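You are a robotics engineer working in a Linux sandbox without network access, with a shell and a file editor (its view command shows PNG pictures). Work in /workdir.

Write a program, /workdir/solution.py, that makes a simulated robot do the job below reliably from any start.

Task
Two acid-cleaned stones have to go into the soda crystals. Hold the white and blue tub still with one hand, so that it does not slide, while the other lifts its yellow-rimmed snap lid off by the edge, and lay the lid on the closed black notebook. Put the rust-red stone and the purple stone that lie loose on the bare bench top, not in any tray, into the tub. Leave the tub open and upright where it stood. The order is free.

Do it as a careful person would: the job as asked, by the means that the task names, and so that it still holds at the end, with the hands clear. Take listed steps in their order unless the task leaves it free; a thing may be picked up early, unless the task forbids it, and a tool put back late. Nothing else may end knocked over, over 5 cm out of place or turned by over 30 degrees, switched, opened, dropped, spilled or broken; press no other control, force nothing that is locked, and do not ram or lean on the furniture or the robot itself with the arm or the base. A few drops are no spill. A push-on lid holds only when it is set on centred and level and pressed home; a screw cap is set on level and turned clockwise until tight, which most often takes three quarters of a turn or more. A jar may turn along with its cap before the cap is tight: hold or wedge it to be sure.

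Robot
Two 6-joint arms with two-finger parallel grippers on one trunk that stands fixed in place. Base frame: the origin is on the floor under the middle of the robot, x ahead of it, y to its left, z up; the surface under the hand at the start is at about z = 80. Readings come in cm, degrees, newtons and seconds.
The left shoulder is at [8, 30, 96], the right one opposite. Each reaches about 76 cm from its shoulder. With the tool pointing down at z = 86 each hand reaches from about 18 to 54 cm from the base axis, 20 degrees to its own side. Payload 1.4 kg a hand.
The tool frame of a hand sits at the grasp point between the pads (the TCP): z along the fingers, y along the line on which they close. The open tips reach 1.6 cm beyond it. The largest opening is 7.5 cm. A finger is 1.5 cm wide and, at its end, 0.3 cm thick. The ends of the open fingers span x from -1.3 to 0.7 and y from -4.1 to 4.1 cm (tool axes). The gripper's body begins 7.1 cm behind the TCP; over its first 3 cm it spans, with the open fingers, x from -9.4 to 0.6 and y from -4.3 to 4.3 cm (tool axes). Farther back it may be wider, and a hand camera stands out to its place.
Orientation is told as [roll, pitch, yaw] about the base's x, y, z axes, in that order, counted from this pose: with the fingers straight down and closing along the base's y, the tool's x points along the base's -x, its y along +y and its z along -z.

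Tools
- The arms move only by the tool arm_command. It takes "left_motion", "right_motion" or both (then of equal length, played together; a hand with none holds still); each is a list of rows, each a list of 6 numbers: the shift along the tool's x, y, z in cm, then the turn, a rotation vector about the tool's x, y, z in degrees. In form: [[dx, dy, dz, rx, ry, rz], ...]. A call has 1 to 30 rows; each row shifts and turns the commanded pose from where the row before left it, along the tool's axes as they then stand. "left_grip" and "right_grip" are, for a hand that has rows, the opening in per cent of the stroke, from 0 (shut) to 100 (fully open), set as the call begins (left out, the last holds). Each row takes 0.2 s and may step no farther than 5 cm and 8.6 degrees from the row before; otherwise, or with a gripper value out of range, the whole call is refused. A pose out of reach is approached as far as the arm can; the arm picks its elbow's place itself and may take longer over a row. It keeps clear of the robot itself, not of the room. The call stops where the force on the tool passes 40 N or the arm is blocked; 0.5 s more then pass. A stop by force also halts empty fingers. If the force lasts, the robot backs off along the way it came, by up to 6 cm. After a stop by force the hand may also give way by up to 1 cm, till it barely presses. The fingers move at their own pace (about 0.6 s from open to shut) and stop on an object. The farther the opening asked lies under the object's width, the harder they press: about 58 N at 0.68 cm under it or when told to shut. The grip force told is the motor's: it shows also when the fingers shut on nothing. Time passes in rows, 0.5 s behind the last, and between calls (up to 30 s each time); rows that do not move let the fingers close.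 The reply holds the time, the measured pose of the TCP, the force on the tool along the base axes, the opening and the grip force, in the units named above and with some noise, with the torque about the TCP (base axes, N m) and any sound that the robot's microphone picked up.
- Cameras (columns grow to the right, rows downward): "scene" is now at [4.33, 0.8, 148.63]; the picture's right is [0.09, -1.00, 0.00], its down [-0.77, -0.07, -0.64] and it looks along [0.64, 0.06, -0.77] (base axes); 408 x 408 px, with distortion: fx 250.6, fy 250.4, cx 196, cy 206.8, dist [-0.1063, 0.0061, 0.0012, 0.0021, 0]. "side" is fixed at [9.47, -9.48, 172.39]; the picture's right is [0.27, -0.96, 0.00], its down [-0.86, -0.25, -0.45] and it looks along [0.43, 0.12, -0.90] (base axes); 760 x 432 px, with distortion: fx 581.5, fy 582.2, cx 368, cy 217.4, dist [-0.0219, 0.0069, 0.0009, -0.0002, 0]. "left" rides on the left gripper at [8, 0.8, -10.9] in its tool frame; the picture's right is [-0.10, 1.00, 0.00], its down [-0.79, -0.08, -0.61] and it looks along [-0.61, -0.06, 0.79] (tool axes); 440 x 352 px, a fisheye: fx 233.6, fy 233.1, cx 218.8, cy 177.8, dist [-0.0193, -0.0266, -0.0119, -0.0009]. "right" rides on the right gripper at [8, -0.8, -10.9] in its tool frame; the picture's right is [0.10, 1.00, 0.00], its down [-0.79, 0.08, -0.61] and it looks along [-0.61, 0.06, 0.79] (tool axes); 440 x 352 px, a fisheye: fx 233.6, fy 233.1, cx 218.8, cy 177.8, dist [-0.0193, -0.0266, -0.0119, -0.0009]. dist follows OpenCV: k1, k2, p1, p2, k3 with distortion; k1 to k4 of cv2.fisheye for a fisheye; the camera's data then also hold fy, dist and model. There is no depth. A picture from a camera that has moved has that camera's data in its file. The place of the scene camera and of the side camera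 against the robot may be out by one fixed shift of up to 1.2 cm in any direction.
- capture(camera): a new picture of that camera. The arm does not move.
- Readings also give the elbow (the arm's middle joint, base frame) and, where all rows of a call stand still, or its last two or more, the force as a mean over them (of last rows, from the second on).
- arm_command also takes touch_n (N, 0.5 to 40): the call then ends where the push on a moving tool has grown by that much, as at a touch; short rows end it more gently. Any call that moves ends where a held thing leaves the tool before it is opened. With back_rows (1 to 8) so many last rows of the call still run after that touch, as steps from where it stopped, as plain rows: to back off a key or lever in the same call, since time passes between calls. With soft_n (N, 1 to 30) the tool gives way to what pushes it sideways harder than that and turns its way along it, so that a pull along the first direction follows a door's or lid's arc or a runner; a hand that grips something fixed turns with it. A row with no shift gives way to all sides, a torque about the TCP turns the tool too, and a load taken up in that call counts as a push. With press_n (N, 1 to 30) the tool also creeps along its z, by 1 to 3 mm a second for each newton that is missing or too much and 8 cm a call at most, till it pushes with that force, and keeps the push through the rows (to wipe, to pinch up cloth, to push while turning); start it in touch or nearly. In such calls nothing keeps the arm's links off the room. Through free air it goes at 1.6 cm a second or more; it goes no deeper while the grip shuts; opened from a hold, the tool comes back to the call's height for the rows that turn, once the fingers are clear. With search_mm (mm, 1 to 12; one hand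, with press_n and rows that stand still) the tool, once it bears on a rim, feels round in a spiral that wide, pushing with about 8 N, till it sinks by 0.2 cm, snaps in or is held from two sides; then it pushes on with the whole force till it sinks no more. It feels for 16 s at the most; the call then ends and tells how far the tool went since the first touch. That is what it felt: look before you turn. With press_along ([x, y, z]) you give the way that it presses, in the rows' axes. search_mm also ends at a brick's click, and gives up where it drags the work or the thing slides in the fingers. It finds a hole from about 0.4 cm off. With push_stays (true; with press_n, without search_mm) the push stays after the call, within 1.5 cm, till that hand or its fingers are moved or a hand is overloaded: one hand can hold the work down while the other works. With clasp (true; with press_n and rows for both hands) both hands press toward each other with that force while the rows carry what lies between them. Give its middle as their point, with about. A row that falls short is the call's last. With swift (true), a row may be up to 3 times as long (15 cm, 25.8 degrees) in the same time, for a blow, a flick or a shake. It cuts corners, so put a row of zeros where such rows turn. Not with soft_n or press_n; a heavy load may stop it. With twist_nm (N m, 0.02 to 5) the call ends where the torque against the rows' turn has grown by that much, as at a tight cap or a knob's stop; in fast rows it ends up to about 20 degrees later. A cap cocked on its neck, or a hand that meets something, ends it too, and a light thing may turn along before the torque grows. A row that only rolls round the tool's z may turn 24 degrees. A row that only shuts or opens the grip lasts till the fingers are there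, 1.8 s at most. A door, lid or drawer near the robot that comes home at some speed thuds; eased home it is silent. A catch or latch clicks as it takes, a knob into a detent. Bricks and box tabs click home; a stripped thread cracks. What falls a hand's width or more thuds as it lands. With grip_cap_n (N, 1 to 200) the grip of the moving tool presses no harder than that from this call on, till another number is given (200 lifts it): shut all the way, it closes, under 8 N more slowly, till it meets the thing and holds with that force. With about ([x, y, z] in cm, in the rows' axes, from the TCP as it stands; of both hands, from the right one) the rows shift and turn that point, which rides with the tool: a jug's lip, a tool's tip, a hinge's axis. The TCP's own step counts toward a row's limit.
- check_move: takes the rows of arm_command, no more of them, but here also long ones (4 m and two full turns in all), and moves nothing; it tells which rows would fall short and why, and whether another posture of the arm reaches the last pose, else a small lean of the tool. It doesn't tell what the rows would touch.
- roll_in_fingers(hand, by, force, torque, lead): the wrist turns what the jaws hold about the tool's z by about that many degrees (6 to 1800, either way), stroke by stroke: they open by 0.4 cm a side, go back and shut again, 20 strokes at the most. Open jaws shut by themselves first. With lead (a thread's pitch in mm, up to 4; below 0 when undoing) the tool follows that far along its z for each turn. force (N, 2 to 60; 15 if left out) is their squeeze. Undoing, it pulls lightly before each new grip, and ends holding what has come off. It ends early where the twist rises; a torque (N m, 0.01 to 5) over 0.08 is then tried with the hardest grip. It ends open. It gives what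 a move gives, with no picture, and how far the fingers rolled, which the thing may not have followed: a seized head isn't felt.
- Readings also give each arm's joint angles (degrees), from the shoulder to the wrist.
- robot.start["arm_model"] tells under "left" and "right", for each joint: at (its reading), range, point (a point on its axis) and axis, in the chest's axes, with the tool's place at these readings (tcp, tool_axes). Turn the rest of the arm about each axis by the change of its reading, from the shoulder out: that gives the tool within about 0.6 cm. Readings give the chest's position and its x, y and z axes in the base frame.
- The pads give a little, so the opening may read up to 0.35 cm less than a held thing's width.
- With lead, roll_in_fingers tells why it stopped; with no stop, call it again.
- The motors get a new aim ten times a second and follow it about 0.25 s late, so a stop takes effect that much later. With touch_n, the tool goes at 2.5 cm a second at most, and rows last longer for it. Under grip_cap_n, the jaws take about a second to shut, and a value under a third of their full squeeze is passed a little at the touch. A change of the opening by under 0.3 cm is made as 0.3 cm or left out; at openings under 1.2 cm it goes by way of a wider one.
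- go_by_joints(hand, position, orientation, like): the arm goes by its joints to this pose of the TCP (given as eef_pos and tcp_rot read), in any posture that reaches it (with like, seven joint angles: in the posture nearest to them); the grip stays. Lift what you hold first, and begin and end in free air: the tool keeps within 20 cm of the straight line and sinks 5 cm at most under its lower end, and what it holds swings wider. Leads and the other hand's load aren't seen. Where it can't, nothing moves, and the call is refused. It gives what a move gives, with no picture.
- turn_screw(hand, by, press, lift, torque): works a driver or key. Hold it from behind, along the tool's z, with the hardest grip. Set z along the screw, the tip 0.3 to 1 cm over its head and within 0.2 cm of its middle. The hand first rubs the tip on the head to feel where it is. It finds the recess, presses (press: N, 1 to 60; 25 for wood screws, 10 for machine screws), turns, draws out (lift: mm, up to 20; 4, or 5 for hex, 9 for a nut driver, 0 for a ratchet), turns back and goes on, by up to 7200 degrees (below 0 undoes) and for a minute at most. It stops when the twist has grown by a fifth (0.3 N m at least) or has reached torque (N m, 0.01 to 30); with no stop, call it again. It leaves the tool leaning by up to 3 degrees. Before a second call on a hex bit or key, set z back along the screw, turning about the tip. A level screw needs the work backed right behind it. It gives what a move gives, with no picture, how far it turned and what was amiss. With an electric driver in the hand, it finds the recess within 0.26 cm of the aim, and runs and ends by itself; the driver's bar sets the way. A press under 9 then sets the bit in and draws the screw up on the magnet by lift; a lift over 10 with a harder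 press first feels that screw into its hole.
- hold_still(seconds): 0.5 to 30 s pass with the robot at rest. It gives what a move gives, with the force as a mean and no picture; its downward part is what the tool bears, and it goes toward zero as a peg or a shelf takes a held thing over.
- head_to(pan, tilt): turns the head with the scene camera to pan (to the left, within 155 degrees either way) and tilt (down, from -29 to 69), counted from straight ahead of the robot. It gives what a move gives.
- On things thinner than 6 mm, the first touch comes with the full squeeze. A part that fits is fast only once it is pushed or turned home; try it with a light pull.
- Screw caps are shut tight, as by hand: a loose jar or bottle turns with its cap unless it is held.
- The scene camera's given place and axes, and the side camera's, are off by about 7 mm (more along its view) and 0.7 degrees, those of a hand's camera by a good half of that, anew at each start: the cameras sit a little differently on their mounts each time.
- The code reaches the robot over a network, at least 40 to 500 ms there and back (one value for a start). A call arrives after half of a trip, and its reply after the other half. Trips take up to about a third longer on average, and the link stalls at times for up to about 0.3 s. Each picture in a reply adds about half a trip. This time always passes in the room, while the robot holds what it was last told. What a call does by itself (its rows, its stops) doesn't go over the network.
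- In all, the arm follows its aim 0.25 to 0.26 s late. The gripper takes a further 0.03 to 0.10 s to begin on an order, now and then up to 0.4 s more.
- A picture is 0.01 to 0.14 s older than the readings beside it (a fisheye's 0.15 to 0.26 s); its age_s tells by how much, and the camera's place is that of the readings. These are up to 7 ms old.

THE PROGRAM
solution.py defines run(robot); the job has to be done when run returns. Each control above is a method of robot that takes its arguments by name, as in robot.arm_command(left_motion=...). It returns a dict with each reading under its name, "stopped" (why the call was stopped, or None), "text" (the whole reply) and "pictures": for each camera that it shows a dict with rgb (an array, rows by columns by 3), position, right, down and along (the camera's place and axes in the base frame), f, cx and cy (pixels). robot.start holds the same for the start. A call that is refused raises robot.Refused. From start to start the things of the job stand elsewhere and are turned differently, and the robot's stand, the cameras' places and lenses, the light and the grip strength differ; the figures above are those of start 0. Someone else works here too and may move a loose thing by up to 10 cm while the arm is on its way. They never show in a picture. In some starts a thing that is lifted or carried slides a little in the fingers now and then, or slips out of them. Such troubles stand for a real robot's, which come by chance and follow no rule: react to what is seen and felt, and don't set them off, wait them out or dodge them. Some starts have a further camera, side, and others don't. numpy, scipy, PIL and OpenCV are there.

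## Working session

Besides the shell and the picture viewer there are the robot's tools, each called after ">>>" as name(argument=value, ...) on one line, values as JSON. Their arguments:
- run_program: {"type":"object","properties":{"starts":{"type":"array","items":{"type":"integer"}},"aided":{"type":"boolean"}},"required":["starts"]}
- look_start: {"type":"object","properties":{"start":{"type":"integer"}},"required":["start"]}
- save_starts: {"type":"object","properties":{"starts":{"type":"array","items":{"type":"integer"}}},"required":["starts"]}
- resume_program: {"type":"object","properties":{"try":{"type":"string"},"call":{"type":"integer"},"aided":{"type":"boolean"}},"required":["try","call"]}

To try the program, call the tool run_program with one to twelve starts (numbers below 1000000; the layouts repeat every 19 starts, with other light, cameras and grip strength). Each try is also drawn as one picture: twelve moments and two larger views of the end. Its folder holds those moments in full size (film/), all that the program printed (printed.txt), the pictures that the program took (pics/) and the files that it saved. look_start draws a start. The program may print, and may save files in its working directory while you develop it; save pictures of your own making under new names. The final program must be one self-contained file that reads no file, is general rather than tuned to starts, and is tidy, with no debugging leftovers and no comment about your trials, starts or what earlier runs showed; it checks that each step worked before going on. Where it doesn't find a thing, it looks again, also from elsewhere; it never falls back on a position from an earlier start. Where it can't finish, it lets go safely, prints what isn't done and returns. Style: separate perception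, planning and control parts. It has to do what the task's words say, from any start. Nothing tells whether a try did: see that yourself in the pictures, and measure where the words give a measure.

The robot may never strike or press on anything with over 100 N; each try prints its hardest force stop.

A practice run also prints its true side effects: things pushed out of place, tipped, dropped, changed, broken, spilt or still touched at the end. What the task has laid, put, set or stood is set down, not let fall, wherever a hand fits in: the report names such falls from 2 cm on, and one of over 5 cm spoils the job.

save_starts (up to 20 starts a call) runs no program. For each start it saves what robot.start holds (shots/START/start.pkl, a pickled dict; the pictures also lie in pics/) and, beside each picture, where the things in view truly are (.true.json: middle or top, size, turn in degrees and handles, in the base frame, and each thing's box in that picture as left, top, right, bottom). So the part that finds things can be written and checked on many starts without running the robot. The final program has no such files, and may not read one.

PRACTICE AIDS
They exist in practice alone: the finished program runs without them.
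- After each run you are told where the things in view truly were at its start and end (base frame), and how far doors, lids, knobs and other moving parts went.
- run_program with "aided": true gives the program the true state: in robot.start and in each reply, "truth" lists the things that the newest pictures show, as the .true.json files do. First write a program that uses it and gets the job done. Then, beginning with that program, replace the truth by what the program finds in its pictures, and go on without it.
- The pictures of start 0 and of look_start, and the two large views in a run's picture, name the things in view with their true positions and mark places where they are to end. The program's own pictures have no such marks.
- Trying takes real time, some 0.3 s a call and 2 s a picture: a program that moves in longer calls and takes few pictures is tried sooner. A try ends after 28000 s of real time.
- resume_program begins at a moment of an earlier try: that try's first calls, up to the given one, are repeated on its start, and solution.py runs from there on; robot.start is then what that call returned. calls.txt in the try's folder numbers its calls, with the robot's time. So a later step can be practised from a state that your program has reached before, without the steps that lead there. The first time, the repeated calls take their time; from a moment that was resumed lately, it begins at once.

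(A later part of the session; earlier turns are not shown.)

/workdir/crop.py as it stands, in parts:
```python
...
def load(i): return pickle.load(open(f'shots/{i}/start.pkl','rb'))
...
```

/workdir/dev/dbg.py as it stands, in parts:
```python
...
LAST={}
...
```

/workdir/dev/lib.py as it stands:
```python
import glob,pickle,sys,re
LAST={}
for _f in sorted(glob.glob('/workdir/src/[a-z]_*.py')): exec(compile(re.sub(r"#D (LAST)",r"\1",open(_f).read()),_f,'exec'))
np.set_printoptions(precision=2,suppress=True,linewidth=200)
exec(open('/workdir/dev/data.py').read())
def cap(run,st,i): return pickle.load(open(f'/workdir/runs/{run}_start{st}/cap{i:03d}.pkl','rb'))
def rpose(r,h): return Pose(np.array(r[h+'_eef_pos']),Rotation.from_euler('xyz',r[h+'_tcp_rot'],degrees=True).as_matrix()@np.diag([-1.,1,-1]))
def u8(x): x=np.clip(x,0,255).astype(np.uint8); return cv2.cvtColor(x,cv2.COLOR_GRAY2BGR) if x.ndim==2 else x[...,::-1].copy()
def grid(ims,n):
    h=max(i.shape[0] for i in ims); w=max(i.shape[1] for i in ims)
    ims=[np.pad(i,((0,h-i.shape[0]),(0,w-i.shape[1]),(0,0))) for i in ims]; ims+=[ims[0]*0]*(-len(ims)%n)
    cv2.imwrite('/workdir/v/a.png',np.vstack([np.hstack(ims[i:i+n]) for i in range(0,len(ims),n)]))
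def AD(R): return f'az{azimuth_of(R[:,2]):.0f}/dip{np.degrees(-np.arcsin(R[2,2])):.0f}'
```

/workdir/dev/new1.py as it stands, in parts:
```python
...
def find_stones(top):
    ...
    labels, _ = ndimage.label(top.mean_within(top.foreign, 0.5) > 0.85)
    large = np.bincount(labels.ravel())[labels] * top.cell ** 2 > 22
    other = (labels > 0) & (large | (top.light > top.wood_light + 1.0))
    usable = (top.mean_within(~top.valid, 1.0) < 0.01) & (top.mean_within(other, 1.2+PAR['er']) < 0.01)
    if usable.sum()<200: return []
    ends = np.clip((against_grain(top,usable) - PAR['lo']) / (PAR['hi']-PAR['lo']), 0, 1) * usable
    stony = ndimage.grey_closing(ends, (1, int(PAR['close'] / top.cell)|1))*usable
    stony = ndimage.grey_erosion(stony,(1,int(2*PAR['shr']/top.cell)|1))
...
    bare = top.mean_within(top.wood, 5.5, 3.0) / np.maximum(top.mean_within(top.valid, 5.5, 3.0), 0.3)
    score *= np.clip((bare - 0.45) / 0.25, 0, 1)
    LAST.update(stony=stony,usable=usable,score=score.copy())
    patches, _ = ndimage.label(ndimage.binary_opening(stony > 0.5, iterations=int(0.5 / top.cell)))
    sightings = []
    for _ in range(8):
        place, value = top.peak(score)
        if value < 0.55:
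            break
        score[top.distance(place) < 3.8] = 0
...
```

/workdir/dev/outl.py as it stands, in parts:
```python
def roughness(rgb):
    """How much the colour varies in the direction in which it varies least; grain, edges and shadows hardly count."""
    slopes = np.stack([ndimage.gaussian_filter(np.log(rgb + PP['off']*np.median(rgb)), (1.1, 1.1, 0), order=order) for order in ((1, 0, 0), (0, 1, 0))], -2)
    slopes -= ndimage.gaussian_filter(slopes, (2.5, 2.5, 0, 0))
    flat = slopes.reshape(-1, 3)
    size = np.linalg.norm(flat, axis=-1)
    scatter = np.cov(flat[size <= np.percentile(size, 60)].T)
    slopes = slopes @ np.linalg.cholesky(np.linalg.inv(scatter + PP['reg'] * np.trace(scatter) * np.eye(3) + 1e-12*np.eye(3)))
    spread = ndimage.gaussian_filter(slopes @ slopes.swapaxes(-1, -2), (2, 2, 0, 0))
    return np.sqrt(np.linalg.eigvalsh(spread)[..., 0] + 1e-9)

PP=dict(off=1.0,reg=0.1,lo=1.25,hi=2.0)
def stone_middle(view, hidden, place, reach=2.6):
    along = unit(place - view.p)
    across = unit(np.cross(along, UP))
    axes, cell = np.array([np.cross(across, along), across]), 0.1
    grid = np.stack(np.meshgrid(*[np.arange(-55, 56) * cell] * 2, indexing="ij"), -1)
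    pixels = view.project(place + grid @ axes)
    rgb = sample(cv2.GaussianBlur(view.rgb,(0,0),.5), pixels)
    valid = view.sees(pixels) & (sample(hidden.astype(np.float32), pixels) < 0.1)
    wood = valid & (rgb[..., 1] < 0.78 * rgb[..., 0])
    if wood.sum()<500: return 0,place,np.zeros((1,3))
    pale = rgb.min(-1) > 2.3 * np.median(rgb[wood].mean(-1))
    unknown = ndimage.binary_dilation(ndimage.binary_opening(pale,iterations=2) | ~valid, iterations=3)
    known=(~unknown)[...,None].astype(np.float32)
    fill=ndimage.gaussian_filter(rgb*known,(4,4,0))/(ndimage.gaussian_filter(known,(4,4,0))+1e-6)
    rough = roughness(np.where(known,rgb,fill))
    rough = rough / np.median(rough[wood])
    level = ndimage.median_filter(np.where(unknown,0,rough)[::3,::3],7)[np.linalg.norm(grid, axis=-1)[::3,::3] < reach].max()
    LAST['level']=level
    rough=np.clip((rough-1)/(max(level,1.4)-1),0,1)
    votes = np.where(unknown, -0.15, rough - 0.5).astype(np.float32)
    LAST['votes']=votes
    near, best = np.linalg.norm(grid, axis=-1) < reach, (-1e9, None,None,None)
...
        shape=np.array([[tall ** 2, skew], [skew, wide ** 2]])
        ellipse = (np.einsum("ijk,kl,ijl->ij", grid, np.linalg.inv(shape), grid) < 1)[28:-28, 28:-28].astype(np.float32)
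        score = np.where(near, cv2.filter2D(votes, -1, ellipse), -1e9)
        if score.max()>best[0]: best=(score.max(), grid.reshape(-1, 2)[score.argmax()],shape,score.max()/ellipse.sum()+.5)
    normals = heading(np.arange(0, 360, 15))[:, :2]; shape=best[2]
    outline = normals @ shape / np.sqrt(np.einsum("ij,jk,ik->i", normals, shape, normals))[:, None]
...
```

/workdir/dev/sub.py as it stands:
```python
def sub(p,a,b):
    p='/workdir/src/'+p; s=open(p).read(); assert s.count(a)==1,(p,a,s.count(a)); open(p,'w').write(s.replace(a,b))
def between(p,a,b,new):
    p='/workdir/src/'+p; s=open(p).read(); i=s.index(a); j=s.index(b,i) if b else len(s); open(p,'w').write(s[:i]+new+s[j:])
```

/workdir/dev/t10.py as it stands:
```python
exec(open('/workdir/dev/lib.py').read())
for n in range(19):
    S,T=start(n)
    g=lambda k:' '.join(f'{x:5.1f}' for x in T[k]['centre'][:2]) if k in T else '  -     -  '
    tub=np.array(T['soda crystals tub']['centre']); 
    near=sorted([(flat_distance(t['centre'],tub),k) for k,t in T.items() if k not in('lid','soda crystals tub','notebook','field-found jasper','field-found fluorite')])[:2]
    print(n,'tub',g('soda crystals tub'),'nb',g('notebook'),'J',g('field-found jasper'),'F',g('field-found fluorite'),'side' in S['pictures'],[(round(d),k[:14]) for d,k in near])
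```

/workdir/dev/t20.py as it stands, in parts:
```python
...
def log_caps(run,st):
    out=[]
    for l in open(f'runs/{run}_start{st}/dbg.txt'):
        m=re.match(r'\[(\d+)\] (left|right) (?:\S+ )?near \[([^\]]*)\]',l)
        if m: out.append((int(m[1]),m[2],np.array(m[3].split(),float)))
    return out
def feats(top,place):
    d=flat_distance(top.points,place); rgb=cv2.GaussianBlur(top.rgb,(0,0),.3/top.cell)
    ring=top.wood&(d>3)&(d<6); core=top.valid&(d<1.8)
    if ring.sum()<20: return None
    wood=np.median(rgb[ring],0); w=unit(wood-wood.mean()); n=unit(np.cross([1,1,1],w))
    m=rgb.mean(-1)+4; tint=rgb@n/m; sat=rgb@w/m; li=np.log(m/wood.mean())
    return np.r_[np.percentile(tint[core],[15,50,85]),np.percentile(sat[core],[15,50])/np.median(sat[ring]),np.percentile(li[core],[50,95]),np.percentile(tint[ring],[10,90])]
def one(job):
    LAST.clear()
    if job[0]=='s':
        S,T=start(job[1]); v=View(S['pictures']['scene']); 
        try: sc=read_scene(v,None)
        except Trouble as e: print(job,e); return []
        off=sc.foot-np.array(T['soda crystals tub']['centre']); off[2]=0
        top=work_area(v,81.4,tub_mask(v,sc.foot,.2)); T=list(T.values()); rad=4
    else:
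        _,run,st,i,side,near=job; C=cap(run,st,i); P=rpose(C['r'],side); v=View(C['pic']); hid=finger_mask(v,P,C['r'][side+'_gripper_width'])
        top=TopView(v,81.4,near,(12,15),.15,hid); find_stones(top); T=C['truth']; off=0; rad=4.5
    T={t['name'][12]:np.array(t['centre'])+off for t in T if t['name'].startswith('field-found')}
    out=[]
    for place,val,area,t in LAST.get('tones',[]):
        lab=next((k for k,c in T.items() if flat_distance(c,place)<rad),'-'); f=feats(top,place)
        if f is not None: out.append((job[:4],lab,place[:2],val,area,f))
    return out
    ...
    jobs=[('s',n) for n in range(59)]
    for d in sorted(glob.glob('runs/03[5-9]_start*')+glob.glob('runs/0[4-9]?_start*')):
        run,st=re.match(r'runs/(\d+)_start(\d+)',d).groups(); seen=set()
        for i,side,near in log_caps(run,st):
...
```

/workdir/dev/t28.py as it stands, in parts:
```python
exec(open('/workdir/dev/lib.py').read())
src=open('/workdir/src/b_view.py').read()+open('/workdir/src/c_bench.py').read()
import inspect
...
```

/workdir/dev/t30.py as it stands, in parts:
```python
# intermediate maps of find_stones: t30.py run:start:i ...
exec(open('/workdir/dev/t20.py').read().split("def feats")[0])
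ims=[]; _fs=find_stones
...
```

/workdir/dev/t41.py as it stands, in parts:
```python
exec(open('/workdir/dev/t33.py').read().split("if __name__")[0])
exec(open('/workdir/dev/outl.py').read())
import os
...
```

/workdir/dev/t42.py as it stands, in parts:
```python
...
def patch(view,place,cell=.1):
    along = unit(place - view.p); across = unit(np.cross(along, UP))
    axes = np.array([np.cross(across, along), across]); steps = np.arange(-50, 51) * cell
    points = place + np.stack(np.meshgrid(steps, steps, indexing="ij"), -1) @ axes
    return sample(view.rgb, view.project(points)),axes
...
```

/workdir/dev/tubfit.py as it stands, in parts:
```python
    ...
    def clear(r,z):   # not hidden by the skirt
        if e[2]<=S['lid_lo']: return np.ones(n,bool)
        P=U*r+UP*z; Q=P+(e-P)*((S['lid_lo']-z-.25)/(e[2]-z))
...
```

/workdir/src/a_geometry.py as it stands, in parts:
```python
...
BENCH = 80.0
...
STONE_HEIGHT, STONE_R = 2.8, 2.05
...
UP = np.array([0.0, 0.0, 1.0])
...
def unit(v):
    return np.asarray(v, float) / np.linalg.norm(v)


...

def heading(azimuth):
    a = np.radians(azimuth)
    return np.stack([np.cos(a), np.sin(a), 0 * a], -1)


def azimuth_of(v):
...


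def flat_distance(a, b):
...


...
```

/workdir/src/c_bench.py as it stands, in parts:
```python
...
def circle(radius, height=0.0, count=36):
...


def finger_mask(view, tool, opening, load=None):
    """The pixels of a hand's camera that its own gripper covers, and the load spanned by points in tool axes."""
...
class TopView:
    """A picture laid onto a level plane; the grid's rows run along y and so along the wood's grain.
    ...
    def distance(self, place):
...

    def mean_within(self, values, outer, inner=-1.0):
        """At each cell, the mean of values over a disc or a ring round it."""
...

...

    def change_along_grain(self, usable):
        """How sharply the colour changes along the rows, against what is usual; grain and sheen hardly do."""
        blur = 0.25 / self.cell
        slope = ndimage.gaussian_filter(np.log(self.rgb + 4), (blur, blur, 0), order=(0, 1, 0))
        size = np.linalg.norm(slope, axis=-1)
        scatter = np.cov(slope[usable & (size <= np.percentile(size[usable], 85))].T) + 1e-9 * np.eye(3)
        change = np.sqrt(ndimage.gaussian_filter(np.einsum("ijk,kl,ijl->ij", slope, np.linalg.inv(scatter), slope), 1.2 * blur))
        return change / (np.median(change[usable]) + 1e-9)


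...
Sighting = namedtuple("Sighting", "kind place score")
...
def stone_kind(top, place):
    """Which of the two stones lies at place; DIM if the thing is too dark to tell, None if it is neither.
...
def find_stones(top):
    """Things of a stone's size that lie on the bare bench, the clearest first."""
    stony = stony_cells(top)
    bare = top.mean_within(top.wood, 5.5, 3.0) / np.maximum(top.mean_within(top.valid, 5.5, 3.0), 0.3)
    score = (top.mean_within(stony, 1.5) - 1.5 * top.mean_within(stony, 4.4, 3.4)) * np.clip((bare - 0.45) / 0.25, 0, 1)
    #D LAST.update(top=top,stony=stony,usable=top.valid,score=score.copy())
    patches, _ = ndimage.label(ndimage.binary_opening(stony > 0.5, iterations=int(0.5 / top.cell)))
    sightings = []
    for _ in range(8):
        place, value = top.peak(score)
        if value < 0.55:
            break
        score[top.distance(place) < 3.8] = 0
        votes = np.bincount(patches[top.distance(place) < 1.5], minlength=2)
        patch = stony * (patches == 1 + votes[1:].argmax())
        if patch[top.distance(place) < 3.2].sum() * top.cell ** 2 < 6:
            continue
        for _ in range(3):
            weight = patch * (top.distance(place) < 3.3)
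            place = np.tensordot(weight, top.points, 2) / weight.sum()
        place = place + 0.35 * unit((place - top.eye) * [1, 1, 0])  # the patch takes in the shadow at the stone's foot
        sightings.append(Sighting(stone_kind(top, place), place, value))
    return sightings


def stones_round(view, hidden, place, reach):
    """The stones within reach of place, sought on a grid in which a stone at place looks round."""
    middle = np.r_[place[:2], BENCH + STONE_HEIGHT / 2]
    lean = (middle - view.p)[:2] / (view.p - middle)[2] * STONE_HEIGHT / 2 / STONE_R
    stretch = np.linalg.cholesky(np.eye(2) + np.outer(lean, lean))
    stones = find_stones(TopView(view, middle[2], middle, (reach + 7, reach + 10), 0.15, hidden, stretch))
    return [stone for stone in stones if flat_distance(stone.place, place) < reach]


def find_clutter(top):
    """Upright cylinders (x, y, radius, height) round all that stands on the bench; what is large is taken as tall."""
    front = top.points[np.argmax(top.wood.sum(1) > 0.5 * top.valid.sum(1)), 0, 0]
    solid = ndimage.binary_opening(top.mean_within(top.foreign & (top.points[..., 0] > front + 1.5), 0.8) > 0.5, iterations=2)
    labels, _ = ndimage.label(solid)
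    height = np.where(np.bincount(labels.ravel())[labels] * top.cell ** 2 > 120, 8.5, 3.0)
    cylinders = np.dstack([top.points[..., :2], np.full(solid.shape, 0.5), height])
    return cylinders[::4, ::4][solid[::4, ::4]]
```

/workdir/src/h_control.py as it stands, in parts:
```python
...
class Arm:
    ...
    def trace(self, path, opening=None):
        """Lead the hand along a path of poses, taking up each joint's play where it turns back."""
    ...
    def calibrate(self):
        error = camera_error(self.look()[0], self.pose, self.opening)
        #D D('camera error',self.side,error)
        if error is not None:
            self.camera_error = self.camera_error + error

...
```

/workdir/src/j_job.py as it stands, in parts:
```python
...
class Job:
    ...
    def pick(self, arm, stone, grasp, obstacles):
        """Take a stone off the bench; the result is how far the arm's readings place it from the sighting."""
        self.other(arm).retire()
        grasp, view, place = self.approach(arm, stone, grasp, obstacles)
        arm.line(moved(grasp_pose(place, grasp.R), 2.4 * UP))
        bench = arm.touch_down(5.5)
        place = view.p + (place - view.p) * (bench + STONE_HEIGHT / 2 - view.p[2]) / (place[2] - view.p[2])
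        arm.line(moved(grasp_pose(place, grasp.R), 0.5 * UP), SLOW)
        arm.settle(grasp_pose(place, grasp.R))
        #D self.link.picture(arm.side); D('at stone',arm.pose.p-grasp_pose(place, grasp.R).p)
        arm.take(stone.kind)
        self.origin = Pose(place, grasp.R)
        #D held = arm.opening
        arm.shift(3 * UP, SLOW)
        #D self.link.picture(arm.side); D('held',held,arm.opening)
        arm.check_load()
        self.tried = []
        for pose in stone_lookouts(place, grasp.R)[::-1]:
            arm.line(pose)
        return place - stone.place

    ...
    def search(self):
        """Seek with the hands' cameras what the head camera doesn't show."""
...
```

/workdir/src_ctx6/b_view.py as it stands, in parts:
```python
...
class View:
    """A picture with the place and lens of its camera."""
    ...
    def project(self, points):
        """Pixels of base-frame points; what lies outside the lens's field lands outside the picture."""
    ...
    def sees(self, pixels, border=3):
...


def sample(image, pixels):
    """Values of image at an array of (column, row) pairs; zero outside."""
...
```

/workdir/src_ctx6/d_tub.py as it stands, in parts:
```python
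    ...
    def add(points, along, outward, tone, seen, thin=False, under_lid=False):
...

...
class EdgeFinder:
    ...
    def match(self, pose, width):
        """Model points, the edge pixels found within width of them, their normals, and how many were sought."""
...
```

View /workdir/v/a.png

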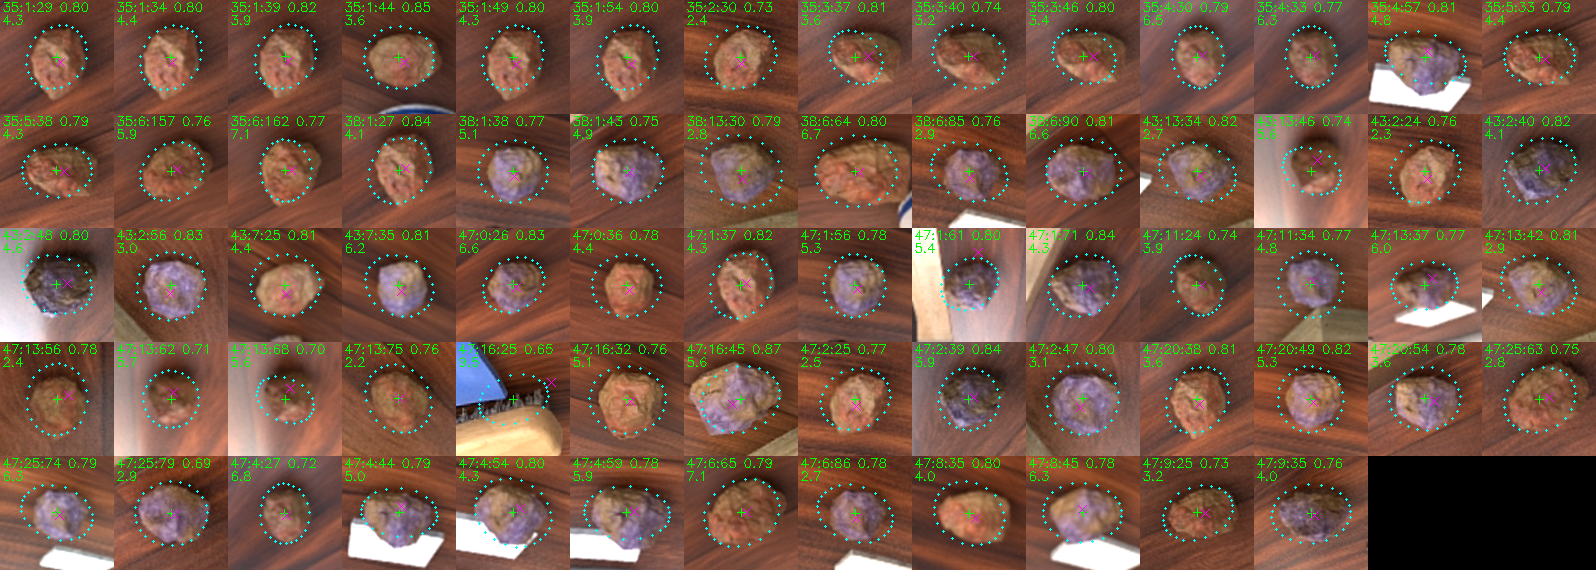

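```bash
cd /workdir && cat > dev/t43.py <<'E'
exec(open('/workdir/dev/t20.py').read().split("def feats")[0])
import os
if 'stone_middle' not in globals(): exec(open('/workdir/dev/outl.py').read())
out=[]; seen=set()
for d in sorted(glob.glob('runs/03[5-9]_start*')+glob.glob('runs/0[4-9]?_start*')):
    run,st=re.match(r'runs/(\d+)_start(\d+)',d).groups()
    try: L=open(d+'/dbg.txt').read().splitlines()
    except: continue
    ce={l.split()[3]:np.array(re.search(r'\[([^\]]*)\]',l[6:])[1].split(),float) for l in L if 'camera error' in l and 'None' not in l}
    caps={i:(s,n) for i,s,n in log_caps(run,st)}
    for n,l in enumerate(L):
        if ' touch ' in l:
            i=int(l[1:l.index(']')]); touch=float(l.split()[2])
            if i not in caps or i-1 not in caps or touch>82.2: continue
            res=[]
            for j in (i-1,i):
                C=cap(run,st,j); side=C['cam']; P=rpose(C['r'],side); v=View(C['pic'],P.R@ce.get(side,np.zeros(3))); hid=finger_mask(v,P,C['r'][side+'_gripper_width'])
                T=[np.array(t['centre']) for t in C['truth'] or [] if t['name'].startswith('field-found') and flat_distance(t['centre'],caps[j][1])<6 and t['centre'][2]<81.6]
                if not T: break
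                S=stones_round(v,hid,caps[j][1],5.5); s=min(S,key=lambda s:flat_distance(s.place,caps[j][1]),default=None); p0=caps[j][1] if s is None else s.place
                m=stone_middle(v,hid,p0)[1]; h=heading(azimuth_of(P.R[:,2]))
                for q in (p0,m):
                    q=v.p+(q-v.p)*(touch+1.4-v.p[2])/(q[2]-v.p[2]); e=T[0]-q; res+=[e@h,e@np.cross(UP,h)]
            else:
                key=(st,side,tuple(np.round(P.p/3)))
                if key in seen: continue
                seen.add(key); out.append(res+[np.degrees(np.arcsin(-P.R[2,2])),touch]); print(run,st,i,side[0],AD(P.R),touch,np.array(res)[[0,2,4,6,7]])
out=np.array(out); np.save('/tmp/err.npy',out); print(len(out),'mean',out.mean(0),'\nsd',out.std(0))
E
python3 dev/t43.py | tail -62
```

```text
035 1 29 l az-31/dip68 80.5 [-0.97 -0.94 -0.43 -0.42  1.02]
035 1 34 l az-31/dip67 80.45 [-1.01 -0.98 -0.42 -0.15  0.81]
035 1 39 l az-29/dip68 80.41 [-1.01 -0.98 -0.43 -0.15  0.92]
035 1 44 r az34/dip60 80.05 [ 0.03  0.29 -0.05  0.26  0.26]
035 1 49 l az-28/dip68 80.34 [-1.1  -0.78 -0.57 -0.16  0.98]
035 1 54 l az-39/dip68 80.32 [-1.27 -1.09 -0.75 -0.35  0.9 ]
035 2 30 r az10/dip68 79.83 [-0.18  0.22 -0.2   0.49  0.34]
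035 4 45 l az-45/dip68 79.88 [ 2.02  1.74  1.31  1.18 -0.69]
035 4 57 r az10/dip47 80.97 [ 0.96  0.81  2.54  1.86 -0.26]
035 6 157 l az-27/dip59 81.63 [-1.46 -1.57 -3.05 -3.05  0.19]
035 6 162 l az-27/dip60 81.85 [-0.94 -1.05 -1.76 -1.61  0.36]
038 1 27 l az-33/dip60 80.51 [-0.97 -1.38 -0.47 -0.32  1.01]
038 1 38 r az13/dip53 79.91 [-0.08  0.64 -0.12  0.42  0.42]
038 1 43 l az-30/dip68 80.27 [-0.97 -1.11 -0.36 -0.22  0.83]
038 13 30 r az35/dip38 79.79 [-1.9  -0.63 -0.79  0.42 -0.01]
038 6 64 l az12/dip40 81.9 [-0.47 -0.33  0.64  0.81  1.98]
038 6 85 r az15/dip47 79.69 [0.31 0.75 0.04 0.83 0.09]
038 6 90 l az-31/dip68 80.61 [-2.29 -2.57 -1.03 -0.9   0.99]
043 13 34 r az24/dip41 79.79 [ 0.04  0.67 -0.37  0.29  0.36]
043 2 24 r az10/dip68 79.78 [-0.16  0.24 -0.18  0.51  0.37]
043 2 68 l az-28/dip52 80.29 [-1.04 -0.88 -0.56 -0.54  0.79]
043 7 25 r az32/dip68 80.11 [-0.61 -0.04 -0.58  0.24  0.15]
043 7 35 r az34/dip68 80.15 [-0.4   0.16 -0.18  0.37 -0.08]
047 0 26 l az-35/dip60 79.62 [ 1.05  1.21  0.63  0.96 -0.55]
047 0 36 l az30/dip67 79.99 [ 0.04  0.45  0.17  0.6  -0.58]
047 1 61 l az-85/dip68 80.21 [-0.34 -0.77  3.07 -0.05  0.18]
047 1 71 l az-61/dip68 80.24 [-1.17 -1.   -0.56 -0.4   0.45]
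047 11 24 l az-40/dip68 80.11 [0.86 1.   0.8  0.81 0.46]
047 11 34 l az29/dip46 79.68 [ 0.27  0.62  0.48 -0.17  0.01]
047 13 37 l az-38/dip41 79.45 [ 2.65  2.25 -4.77 -6.03 -4.09]
047 13 42 r az25/dip41 79.78 [-0.01  1.02 -0.47  0.65  0.22]
047 13 56 r az79/dip46 79.94 [0.1  0.91 2.13 0.91 0.01]
047 13 62 l az-78/dip46 79.74 [2.02 1.17 2.2  1.09 0.47]
047 13 68 l az-79/dip46 79.75 [2.14 1.44 2.55 0.79 0.61]
047 13 75 r az56/dip46 79.85 [ 0.17  0.46  0.42  0.42 -0.1 ]
047 16 32 r az33/dip46 81.4 [ 0.2   0.56 -0.09  0.08 -0.24]
047 16 45 r az27/dip41 81.94 [-1.74 -1.19 -0.59  0.06 -1.33]
047 2 57 l az-68/dip52 80.01 [-0.38 -0.7  -0.25 -0.59  0.04]
047 20 38 l az-33/dip59 80.45 [-0.85 -0.96 -0.44  0.    0.74]
047 20 49 r az14/dip51 79.93 [0.16 0.59 0.02 0.35 0.04]
047 20 54 l az-28/dip68 80.16 [ 0.6  -0.4  -0.32  0.11  0.49]
047 25 63 l az-29/dip52 81.8 [-1.28 -1.26 -0.61 -0.58  1.11]
047 25 74 r az15/dip46 79.66 [0.59 0.94 0.32 0.74 0.29]
047 25 79 l az-25/dip68 80.52 [-2.36 -2.36 -0.86 -0.71  1.09]
047 4 27 l az-44/dip68 79.89 [ 2.31  1.89  1.49  1.36 -0.74]
047 4 44 r az12/dip52 80.31 [ 0.62  0.19  1.21  0.51 -0.12]
047 4 54 r az22/dip46 80.41 [ 0.38  0.02  0.65  0.26 -0.13]
047 4 59 r az3/dip37 80.54 [-0.79 -1.    0.93  0.75  0.17]
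047 6 65 l az-29/dip52 81.85 [-1.35 -1.2  -0.64 -0.62  1.05]
047 6 86 r az15/dip46 79.64 [0.49 0.98 0.01 0.59 0.38]
047 8 35 r az21/dip68 79.96 [-0.5  -0.22 -0.24  0.04  0.18]
047 8 45 r az27/dip46 80.27 [ 0.36 -0.31  0.67  0.3  -0.18]
047 9 25 l az-15/dip68 80.02 [-0.15  0.    0.03  0.3   0.34]
047 9 35 l az-36/dip37 80.42 [0.43 0.43 0.28 0.53 0.71]
54 mean [-0.17 -0.02 -0.07  0.28  0.01 -0.02  0.05  0.24 55.91 80.31] 
sd [ 1.1   0.73  1.04  0.62  1.24  0.86  1.12  0.82 11.    0.64]
```

```bash
cd /workdir && python3 - <<'E'
import numpy as np
o=np.load('/tmp/err.npy'); o=o[abs(o[:,6])<1.7]; o=o[abs(o[:,6]-o[:,2])<3]
print(len(o),'old',o[:,4].mean(),o[:,4].std(),'new',o[:,6].mean(),o[:,6].std(),'lat',o[:,5].std(),o[:,7].std())
for name,X in (('diff',[o[:,6]-o[:,2]]),('diff+touch',[o[:,6]-o[:,2],np.minimum(o[:,9],80.7)-80]),('diff+dip',[o[:,6]-o[:,2],o[:,8]-55])):
    A=np.c_[np.ones(len(o)),np.array(X).T]; c=np.linalg.lstsq(A,o[:,6],rcond=None)[0]; print(name,c.round(3),(o[:,6]-A@c).std())
A=np.c_[np.ones(len(o)),o[:,7]-o[:,3]]; c=np.linalg.lstsq(A,o[:,7],rcond=None)[0]; print('lat',c,(o[:,7]-A@c).std())
E
```

```text
51 old 0.11286340535465801 0.9306898891948928 new 0.19801138736296883 0.5830832835058554 lat 0.585315131424351 0.571484647790644
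diff [ 0.306 -0.354] 0.5413493756560153
diff+touch [ 0.363  0.006 -1.064] 0.46192334612274977
diff+dip [ 0.312 -0.323 -0.012] 0.5265463791031963
lat [0.31946962 0.24528513] 0.5643093491572845
```

```bash
cd /workdir && grep -n "Scene\b" src/d_tub.py; sed -n '/^Scene = /,$p' src/d_tub.py; cat dev/sub.py; python3 dev/t10.py | cut -c1-170 | head -22
```

```text
164:Scene = namedtuple("Scene", "foot covered lid notebook stones clutter")
190:    return Scene(foot, covered, lid, notebook, find_stones(top), find_clutter(top))
Scene = namedtuple("Scene", "foot covered lid notebook stones clutter")


def find_standing_tub(view, last_foot):
    """The tub's foot, and whether the lid lies on it."""
    lid = find_lid(view, BENCH + LID_TOP)
    tub = None if lid is None else find_tub(view, "shut", upright(lid), 1.2, free=2, least=0.56)
    if tub is not None:
        return tub.p, True
    tub = None if last_foot is None else find_tub(view, "open", upright(last_foot), 12, free=2, least=0.4)
    if tub is None:
        raise Trouble("the tub isn't seen")
    return tub.p, False


def read_scene(view, last_foot):
    """All that the head camera tells about the bench; lid is the loose lid's middle, or None."""
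    foot, covered = find_standing_tub(view, last_foot)
    hidden = tub_mask(view, foot, 0.2)
    lid = None if covered else find_lid(view, BENCH + NOTEBOOK_TOP + LID_TOP - LID_BOTTOM)
    notebook = find_notebook(view, hidden, lid)
    if notebook is None:
        raise Trouble("the notebook isn't seen")
    corners = np.array(list(product((-1, 1), (-1, 1), (0, 1)))) * np.r_[np.add(NOTEBOOK_HALF, 1), 2.5]
    hidden = hidden | hull_mask(view, notebook.p + corners @ notebook.R.T)
    top = work_area(view, BENCH + STONE_HEIGHT / 2, hidden)
    return Scene(foot, covered, lid, notebook, find_stones(top), find_clutter(top))


def lid_on_notebook(scene):
    return scene.lid is not None and (abs((scene.lid - scene.notebook.p) @ scene.notebook.R)[:2] < np.subtract(NOTEBOOK_HALF, 4)).all()
def sub(p,a,b):
    p='/workdir/src/'+p; s=open(p).read(); assert s.count(a)==1,(p,a,s.count(a)); open(p,'w').write(s.replace(a,b))
def between(p,a,b,new):
    p='/workdir/src/'+p; s=open(p).read(); i=s.index(a); j=s.index(b,i) if b else len(s); open(p,'w').write(s[:i]+new+s[j:])
0 tub  44.2  16.5 nb  47.0  40.0 J  51.2   4.4 F  54.9  -4.7 True [(22, 'big amethyst c'), (25, 'bismuth crysta')]
1 tub  63.1  11.7 nb  57.0  40.0 J  53.4  -0.3 F  66.5 -15.5 True [(14, 'big amethyst c'), (20, 'bismuth crysta')]
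2 tub  42.9  -0.4 nb  47.0  30.0 J  56.8 -21.0 F  57.6   2.6 True [(29, 'bismuth crysta'), (30, 'green bismuth ')]
3 tub  43.7  14.2 nb  52.0  35.0 J  49.1  -1.0 F  67.0  -2.7 True [(28, 'big amethyst c'), (29, 'bismuth crysta')]
4 tub  53.0  16.8 nb  47.0  35.0 J  43.3  -9.4 F  64.4  -7.5 True [(13, 'small bismuth '), (15, 'bismuth crysta')]
5 tub  50.1  11.1 nb  52.0  35.0 J  56.7  -3.5 F  64.0 -15.4 True [(21, 'big amethyst c'), (22, 'small bismuth ')]
6 tub  64.0  15.7 nb  57.0  35.0 J  58.4   1.6 F  68.9 -12.8 True [(12, 'small bismuth '), (13, 'big amethyst c')]
7 tub  39.9   8.7 nb  47.0  40.0 J  39.1  -8.9 F  46.1  -4.0 True [(28, 'big amethyst c'), (32, 'bismuth crysta')]
8 tub  49.1   3.1 nb  52.0  35.0 J  47.5 -15.0 F  68.7 -11.7 True [(24, 'big amethyst c'), (27, 'small bismuth ')]
9 tub  45.1  21.9 nb  52.0  40.0 J  54.9   7.0 F  62.6 -11.4 True [(25, 'small bismuth '), (26, 'big amethyst c')]
10 tub  50.5  13.0 nb  52.0  30.0 J  55.6 -19.7 F  54.9  -7.2 True [(20, 'small bismuth '), (21, 'big amethyst c')]
11 tub  43.7  12.3 nb  52.0  40.0 J  48.4  -4.9 F  61.6   9.1 True [(28, 'big amethyst c'), (29, 'small bismuth ')]
12 tub  44.1  16.7 nb  47.0  35.0 J  37.5  -9.1 F  52.9  -5.7 True [(21, 'small bismuth '), (23, 'bismuth crysta')]
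13 tub  46.9  -0.1 nb  52.0  35.0 J  58.6  -0.6 F  67.3  -2.0 True [(27, 'big amethyst c'), (31, 'small bismuth ')]
14 tub  43.0  12.3 nb  52.0  35.0 J  56.7 -13.6 F  55.1  -1.2 True [(28, 'big amethyst c'), (33, 'long dark amet')]
15 tub  55.7   6.6 nb  52.0  30.0 J  58.2  -5.6 F  62.9 -13.7 True [(17, 'small bismuth '), (20, 'green bismuth ')]
16 tub  43.9   0.2 nb  47.0  30.0 J  48.9 -12.2 F  62.3  -3.4 True [(26, 'small bismuth '), (28, 'bismuth crysta')]
17 tub  42.3  13.0 nb  52.0  35.0 J  46.5 -10.2 F  64.1 -12.4 True [(29, 'big amethyst c'), (31, 'bismuth crysta')]
18 tub  56.3  14.1 nb  52.0  40.0 J  54.2   0.4 F  62.7  -3.9 True [(15, 'big amethyst c'), (18, 'small bismuth ')]
```

```bash
cd /workdir && cp -r src src_ctx7 && python3 - <<'E'
exec(open('/workdir/dev/sub.py').read())
sub('c_bench.py','''    def change_along_grain(self, usable):''','''    def bare_round(self):
        """At each cell, the share of wood in what is seen round a stone that lay there."""
        return self.mean_within(self.wood, 5.5, 3.0) / np.maximum(self.mean_within(self.valid, 5.5, 3.0), 0.3)

    def change_along_grain(self, usable):''')
sub('c_bench.py','''    bare = top.mean_within(top.wood, 5.5, 3.0) / np.maximum(top.mean_within(top.valid, 5.5, 3.0), 0.3)
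    score = (top.mean_within(stony, 1.5) - 1.5 * top.mean_within(stony, 4.4, 3.4)) * np.clip((bare - 0.45) / 0.25, 0, 1)
''','''    score = top.mean_within(stony, 1.5) - 1.5 * top.mean_within(stony, 4.4, 3.4)
    score *= np.clip((top.bare_round() - 0.45) / 0.25, 0, 1)
''')
between('c_bench.py','def stones_round','def find_clutter','''def roughness(rgb):
    """How much the colour varies in the direction in which it varies least; grain, edges and shadows hardly count."""
    logs = np.log(rgb + np.median(rgb) + 1)
    slopes = np.stack([ndimage.gaussian_filter(logs, (1.1, 1.1, 0), order=order) for order in ((1, 0, 0), (0, 1, 0))], -2)
    slopes -= ndimage.gaussian_filter(slopes, (2.5, 2.5, 0, 0))
    size = np.linalg.norm(slopes, axis=-1)
    scatter = np.cov(slopes[size <= np.percentile(size, 60)].T)
    slopes = slopes @ np.linalg.cholesky(np.linalg.inv(scatter + (0.1 * np.trace(scatter) + 1e-12) * np.eye(3)))
    spread = ndimage.gaussian_filter(slopes @ slopes.swapaxes(-1, -2), (2, 2, 0, 0))
    return np.sqrt(np.linalg.eigvalsh(spread)[..., 0] + 1e-9)


def stone_middle(view, hidden, place):
    """The middle of the rough patch that a stone near place shows from close by; None if there is no such patch."""
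    along = unit(place - view.p)
    across = unit(np.cross(along, UP))
    grid = np.stack(np.meshgrid(*[np.linspace(-5.5, 5.5, 111)] * 2, indexing="ij"), -1)
    points, near = place + grid @ [np.cross(across, along), across], np.linalg.norm(grid, axis=-1) < 2.6
    pixels = view.project(points)
    rgb = sample(cv2.GaussianBlur(view.rgb, (0, 0), 0.5), pixels)
    valid = view.sees(pixels) & (sample(hidden.astype(np.float32), pixels) < 0.1)
    wood = valid & (rgb[..., 1] < 0.78 * rgb[..., 0])
    if wood.sum() < 500:
        return None
    pale = ndimage.binary_opening(rgb.min(-1) > 2.3 * np.median(rgb[wood].mean(-1)), iterations=2)
    known = ~ndimage.binary_dilation(pale | ~valid, iterations=3)
    blurred = ndimage.gaussian_filter(np.dstack([rgb * known[..., None], known]), (4, 4, 0))
    rough = roughness(np.where(known[..., None], rgb, blurred[..., :3] / (blurred[..., 3:] + 1e-6)))
    rough = (rough / np.median(rough[wood]) - 1) * known
    level = ndimage.median_filter(rough[::3, ::3], 7)[near[::3, ::3]].max()
    #D LAST['level']=level
    if level < 0.4:
        return None
    votes = np.where(known, np.clip(rough / level, 0, 1) - 0.5, -0.15).astype(np.float32)
    offsets, scores = grid[28:-28, 28:-28], []
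    for tall, wide, skew in product((1.5, 1.8, 2.1), (1.7, 2.0, 2.3), (-0.7, 0, 0.7)):
        ellipse = (offsets @ np.linalg.inv([[tall ** 2, skew], [skew, wide ** 2]]) * offsets).sum(-1) < 1
        scores.append(cv2.filter2D(votes, -1, ellipse.astype(np.float32))[near])
    return at_height(view.p, points[near][np.max(scores, 0).argmax()], place[2])


def stones_round(view, hidden, place, reach):
    """The stones within reach of place, sought on a grid in which a stone at place looks round."""
    middle = np.r_[place[:2], BENCH + STONE_HEIGHT / 2]
    lean = (middle - view.p)[:2] / (view.p - middle)[2] * STONE_HEIGHT / 2 / STONE_R
    stretch = np.linalg.cholesky(np.eye(2) + np.outer(lean, lean))
    top = TopView(view, middle[2], middle, (reach + 7, reach + 10), 0.15, hidden, stretch)
    bare, stones = top.bare_round(), []
    for stone in find_stones(top):
        centre = stone_middle(view, hidden, stone.place)
        if centre is not None and flat_distance(centre, place) < reach and bare.flat[top.distance(centre).argmin()] > 0.5:
            stones.append(Sighting(stone_kind(top, centre), centre, stone.score))
    return stones


def bench_front(top):
    """The x of the bench's near edge."""
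    return top.points[np.argmax(top.wood.sum(1) > 0.5 * top.valid.sum(1)), 0, 0]


''')
sub('c_bench.py','''    front = top.points[np.argmax(top.wood.sum(1) > 0.5 * top.valid.sum(1)), 0, 0]
    solid = ndimage.binary_opening(top.mean_within(top.foreign & (top.points[..., 0] > front + 1.5), 0.8) > 0.5, iterations=2)
''','''    foreign = top.foreign & (top.points[..., 0] > bench_front(top) + 1.5)
    solid = ndimage.binary_opening(top.mean_within(foreign, 0.8) > 0.5, iterations=2)
''')
sub('d_tub.py','stones clutter")','stones clutter front")')
sub('d_tub.py','find_clutter(top))','find_clutter(top), bench_front(top))')
sub('a_geometry.py','def heading(azimuth):','''def at_height(eye, point, height):
    """Where the ray from eye through point meets a level plane."""
    return eye + (point - eye) * (height - eye[2]) / (point[2] - eye[2])


def heading(azimuth):''')
sub('j_job.py','place = view.p + (place - view.p) * (bench + STONE_HEIGHT / 2 - view.p[2]) / (place[2] - view.p[2])','place = at_height(view.p, place, bench + STONE_HEIGHT / 2)')
E
git -C /workdir status 2>/dev/null | head -1; time python3 dev/t33.py | cut -c1-150; cp -r src /tmp/src_new; cp src_ctx7/c_bench.py src/c_bench.py; echo OLD; python3 dev/t33.py | cut -c1-150;  cp /tmp/src_new/c_bench.py src/
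```

```text
182 Counter({('ok', 5.5): 125, ('miss', 15): 6, ('ok', 15): 5, ('falsenone', 15): 5, ('nokind', 5.5): 3, ('nokind', 15): 3, ('dim', 5.5): 3, ('miss', 
miss 035:6:157 rust-red stone 5.5 None
false 035:6:157 rust-red stone 5.5 [63.   -0.71  0.81]
miss 038:13:39 rust-red stone 15 None
nokind 038:13:47 rust-red stone 5.5 [-0.77 -0.91  0.97]
miss 038:13:49 rust-red stone 15 None
false 038:13:52 purple stone 15 [42.1   2.53  0.6 ]
nokind 043:13:44 rust-red stone 15 [-2.63 -0.11  0.97]
miss 043:13:57 rust-red stone 15 None
miss 043:13:62 rust-red stone 15 None
nokind 043:13:64 rust-red stone 15 [-0.85 -1.48  0.86]
false 043:13:65 rust-red stone 15 [52.98 28.73  0.57]
miss 043:2:34 purple stone 15 None
miss 043:2:48 purple stone 5.5 None
nokind 047:1:60 purple stone 5.5 [-0.03  1.23  0.74]
nokind 047:1:61 purple stone 5.5 [0.83 0.35 0.68]
nokind 047:13:52 rust-red stone 15 [-2.33  0.21  0.96]
false 047:16:25 purple stone 5.5 [ 65.85 -45.57   0.82]
miss 047:2:35 purple stone 15 None
mean [ 0.05 -0.29  0.93] sd [1.47 0.64 0.09] score p5 0.7388915866613388
OLD
182 Counter({('ok', 5.5): 123, ('ok', 15): 9, ('falsenone', 15): 5, ('dim', 5.5): 5, ('miss', 15): 4, ('nokind', 5.5): 4, ('falsenone', 5.5): 3, ('mis
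miss 038:13:39 rust-red stone 15 None
miss 038:13:49 rust-red stone 15 None
miss 043:2:34 purple stone 15 None
nokind 043:2:47 purple stone 5.5 [0.16 0.4  0.99]
miss 043:2:48 purple stone 5.5 None
nokind 047:1:60 purple stone 5.5 [0.78 1.39 0.76]
nokind 047:13:37 purple stone 5.5 [-3.51  0.35  0.79]
nokind 047:13:56 rust-red stone 5.5 [-1.75  0.33  0.67]
miss 047:2:35 purple stone 15 None
mean [ 0.29 -0.03  0.93] sd [1.55 0.68 0.09] score p5 0.7565604895353317
real	0m30.821s
user	0m27.893s
sys	0m0.641s
```

```bash
cd /workdir && cat > dev/t44.py <<'E'
exec(open('/workdir/dev/t20.py').read().split("def feats")[0])
ims=[]
for a in sys.argv[1:]:
    run,st,i=a.split(':'); i=int(i); side,near=next((s,n) for k,s,n in log_caps(run,st) if k==i)
    C=cap(run,st,i); P=rpose(C['r'],side); v=View(C['pic']); LAST.clear(); hid=finger_mask(v,P,C['r'][side+'_gripper_width'])
    S=stones_round(v,hid,near,15 if near[2]<80.5 else 5.5); top=LAST['top']; im=u8(v.rgb*1.2); bare=top.bare_round()
    cv2.circle(im,tuple(map(int,v.project(near))),3,(255,255,0),-1)
    print(a,near,[(t['name'][12:16],t['centre']) for t in C['truth'] if 'field' in t['name']])
    for s in S:
        k=next(k for p,k in LAST['kinds'] if np.allclose(p,s.place))
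        print('   ',s.kind,s.place,round(s.score,2),'bare %.2f'%bare.flat[top.distance(s.place).argmin()],np.round(k*100)); cv2.drawMarker(im,tuple(map(int,v.project(s.place))),(0,255,0),0,9,1)
    ims.append(im[:250,30:410])
grid(ims,4)
E
python3 dev/t44.py 035:6:157 047:16:24 047:16:25 047:1:60 047:1:61 038:13:47 043:2:48 047:4:48
```

```text
035:6:157 [61.09 -0.84 81.4 ] [('jasp', [58.5, 1.6, 81.4]), ('fluo', [68.9, -12.8, 81.4])]
    rust-red stone [63.   -0.71 81.4 ] 0.81 bare 1.00 [  1.   5.   8.   0. 102. 151.]
047:16:24 [ 64.1  -38.95  81.4 ] [('jasp', [48.9, -12.2, 81.4]), ('fluo', [62.3, -3.4, 81.4]), ('quar', [84.6, -15.4, 81.8]), ('agat', [91.4, -24.4, 81.8])]
047:16:25 [ 66.61 -42.03  81.4 ] [('jasp', [48.9, -12.2, 81.4]), ('fluo', [62.3, -3.4, 81.4]), ('agat', [91.4, -24.4, 81.8]), ('quar', [84.6, -15.4, 81.8])]
    purple stone [ 65.85 -45.57  81.4 ] 0.82 bare 0.50 [-22.   1.   8.   2.  50. 203.]
047:1:60 [44.62  8.47 81.4 ] [('jasp', [64.2, 11.3, 83.0]), ('fluo', [44.4, 7.7, 81.4])]
    purple stone [45.14  6.66 81.4 ] 0.76 bare 0.70 [-12.  -5.   2.   5.  58. 156.]
    None [45.62  7.88 81.4 ] 0.74 bare 0.74 [ -9.  -4.   2.   6.  71. 118.]
047:1:61 [45.52 11.1  81.4 ] [('jasp', [64.2, 11.3, 83.0]), ('fluo', [44.4, 7.7, 81.4])]
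    None [44.71  6.7  81.4 ] 0.82 bare 0.66 [-11.  -4.   2.   5.  84. 120.]
    None [44.7   6.85 81.4 ] 0.68 bare 0.66 [-11.  -4.   2.   5.  84. 116.]
038:13:47 [58.71 -0.46 81.4 ] [('jasp', [58.6, -0.6, 81.4]), ('fluo', [47.2, -0.8, 82.9])]
    None [57.61  0.06 81.4 ] 0.97 bare 1.00 [  3.   7.  11.   2. 164. 124.]
043:2:48 [58.25  1.01 81.4 ] [('jasp', [43.4, 0.0, 83.0]), ('fluo', [57.6, 2.6, 81.4])]
047:4:48 [64.62 -6.01 81.4 ] [('jasp', [55.5, 16.1, 83.0]), ('fluo', [65.9, -7.0, 81.4]), ('quar', [84.6, -10.4, 81.8])]
    purple stone [66.3  -7.61 81.4 ] 1.0 bare 0.89 [-14.  -6.   4.   5.  43. 156.]
```

View /workdir/v/a.png

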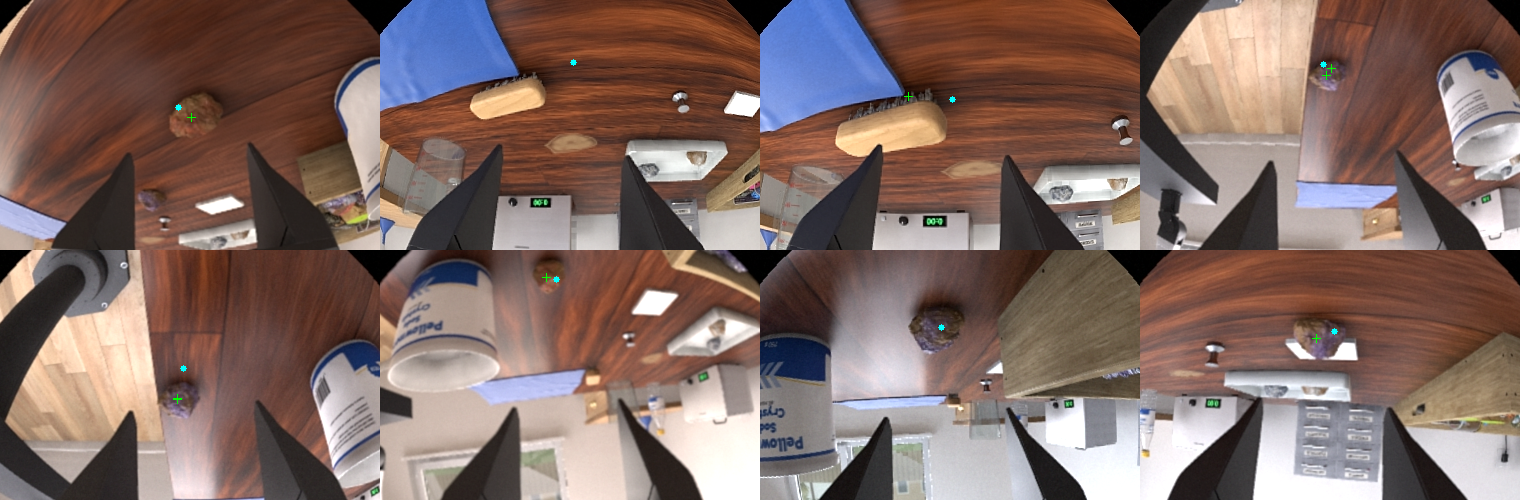

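```bash
cd /workdir && python3 - <<'E'
exec(open('/workdir/dev/sub.py').read())
between('c_bench.py','def stones_round','def bench_front','''def area_round(view, hidden, place, reach):
    """The bench round place, on a grid in which a stone at place looks round."""
    middle = np.r_[place[:2], BENCH + STONE_HEIGHT / 2]
    lean = (middle - view.p)[:2] / (view.p - middle)[2] * STONE_HEIGHT / 2 / STONE_R
    stretch = np.linalg.cholesky(np.eye(2) + np.outer(lean, lean))
    return TopView(view, middle[2], middle, (reach + 7, reach + 10), 0.15, hidden, stretch)


def stones_round(view, hidden, place, reach):
    return [stone for stone in find_stones(area_round(view, hidden, place, reach)) if flat_distance(stone.place, place) < reach]


def stones_close_by(view, hidden, place, reach):
    """The stones within reach of place in a close picture, each at the middle of its outline."""
    top = area_round(view, hidden, place, reach)
    bare, stones = top.bare_round(), []
    for guess in [stone.place for stone in find_stones(top)] + [place]:
        middle = stone_middle(view, hidden, guess)
        if middle is not None and flat_distance(middle, place) < reach and bare.flat[top.distance(middle).argmin()] > 0.56:
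            stones.append(Sighting(stone_kind(top, middle), middle, 1.0))
    return stones


''')
E
cat > dev/t45.py <<'E'
exec(open('/workdir/dev/t33.py').read().split("if __name__")[0])
def lev(job):
    run,st,i,side,near=job; C=cap(run,st,i); P=rpose(C['r'],side); v=View(C['pic']); hid=finger_mask(v,P,C['r'][side+'_gripper_width'])
    if near[2]<80.5: return []
    S=stones_round(v,hid,near,5.5); s=min(S,key=lambda s:flat_distance(s.place,near),default=None)
    if s is None: return []
    out=[]; LAST['level']=-1; stone_middle(v,hid,s.place); out.append((1,P.p[2]<92,LAST['level'],job[:3]))
    top=area_round(v,hid,near,5.5); h=heading(azimuth_of(P.R[:,2])); lat=np.cross(UP,h)
    for d in (7*lat,-7*lat):
        q=s.place+d
        if top.wood[top.distance(q)<4].mean()>.98 if (top.distance(q)<4).any() else False:
            LAST['level']=-1; stone_middle(v,hid,q); out.append((0,P.p[2]<92,LAST['level'],job[:3]))
    return out
R=sum(Pool(2).map(lev,jobs),[])
for k in (1,0):
    for c in (False,True):
        x=sorted((r[2],r[3]) for r in R if r[0]==k and r[1]==c); print('stone' if k else 'wood','second' if c else 'first',len(x),np.percentile([a for a,_ in x],(0,5,25,50,75,95,100)),[b for _,b in (x[:2] if k else x[-2:])])
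E
python3 dev/t45.py; sed -i 's/S=stones_round(v,hid,near,reach) if .*/S=(stones_round if reach>6 else stones_close_by)(v,hid,near,reach)/' dev/t33.py; python3 dev/t33.py | cut -c1-190
```

```text
stone first 67 [0.68 0.82 1.72 2.48 3.01 4.4  6.5 ] [('038', '13', 29), ('047', '13', 74)]
stone second 67 [1.24 1.43 2.49 3.32 4.62 5.76 8.53] [('047', '13', 75), ('043', '2', 24)]
wood first 78 [-0.01  0.06  0.11  0.15  0.21  0.74  4.41] [('047', '6', 85), ('047', '25', 73)]
wood second 61 [0.02 0.05 0.09 0.17 0.31 1.27 3.54] [('038', '1', 43), ('047', '13', 37)]
182 Counter({('ok', 5.5): 125, ('ok', 15): 9, ('falsenone', 15): 5, ('dim', 5.5): 5, ('miss', 15): 4, ('false', 5.5): 3, ('falsenone', 5.5): 2, ('nokind', 5.5): 2, ('miss', 5.5): 1, ('dim', 
miss 035:6:157 rust-red stone 5.5 None
false 035:6:157 rust-red stone 5.5 [63.   -0.71  1.  ]
false 035:6:157 rust-red stone 5.5 [63.04 -0.61  1.  ]
miss 038:13:39 rust-red stone 15 None
nokind 038:13:47 rust-red stone 5.5 [-0.73 -0.86  1.  ]
miss 038:13:49 rust-red stone 15 None
miss 043:2:34 purple stone 15 None
nokind 047:1:60 purple stone 5.5 [-0.03  1.23  1.  ]
false 047:16:25 rust-red stone 5.5 [ 66.24 -44.6    1.  ]
miss 047:2:35 purple stone 15 None
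mean [ 0.06 -0.24  1.  ] sd [1.42 0.61 0.02] score p5 0.9842279851436615
```

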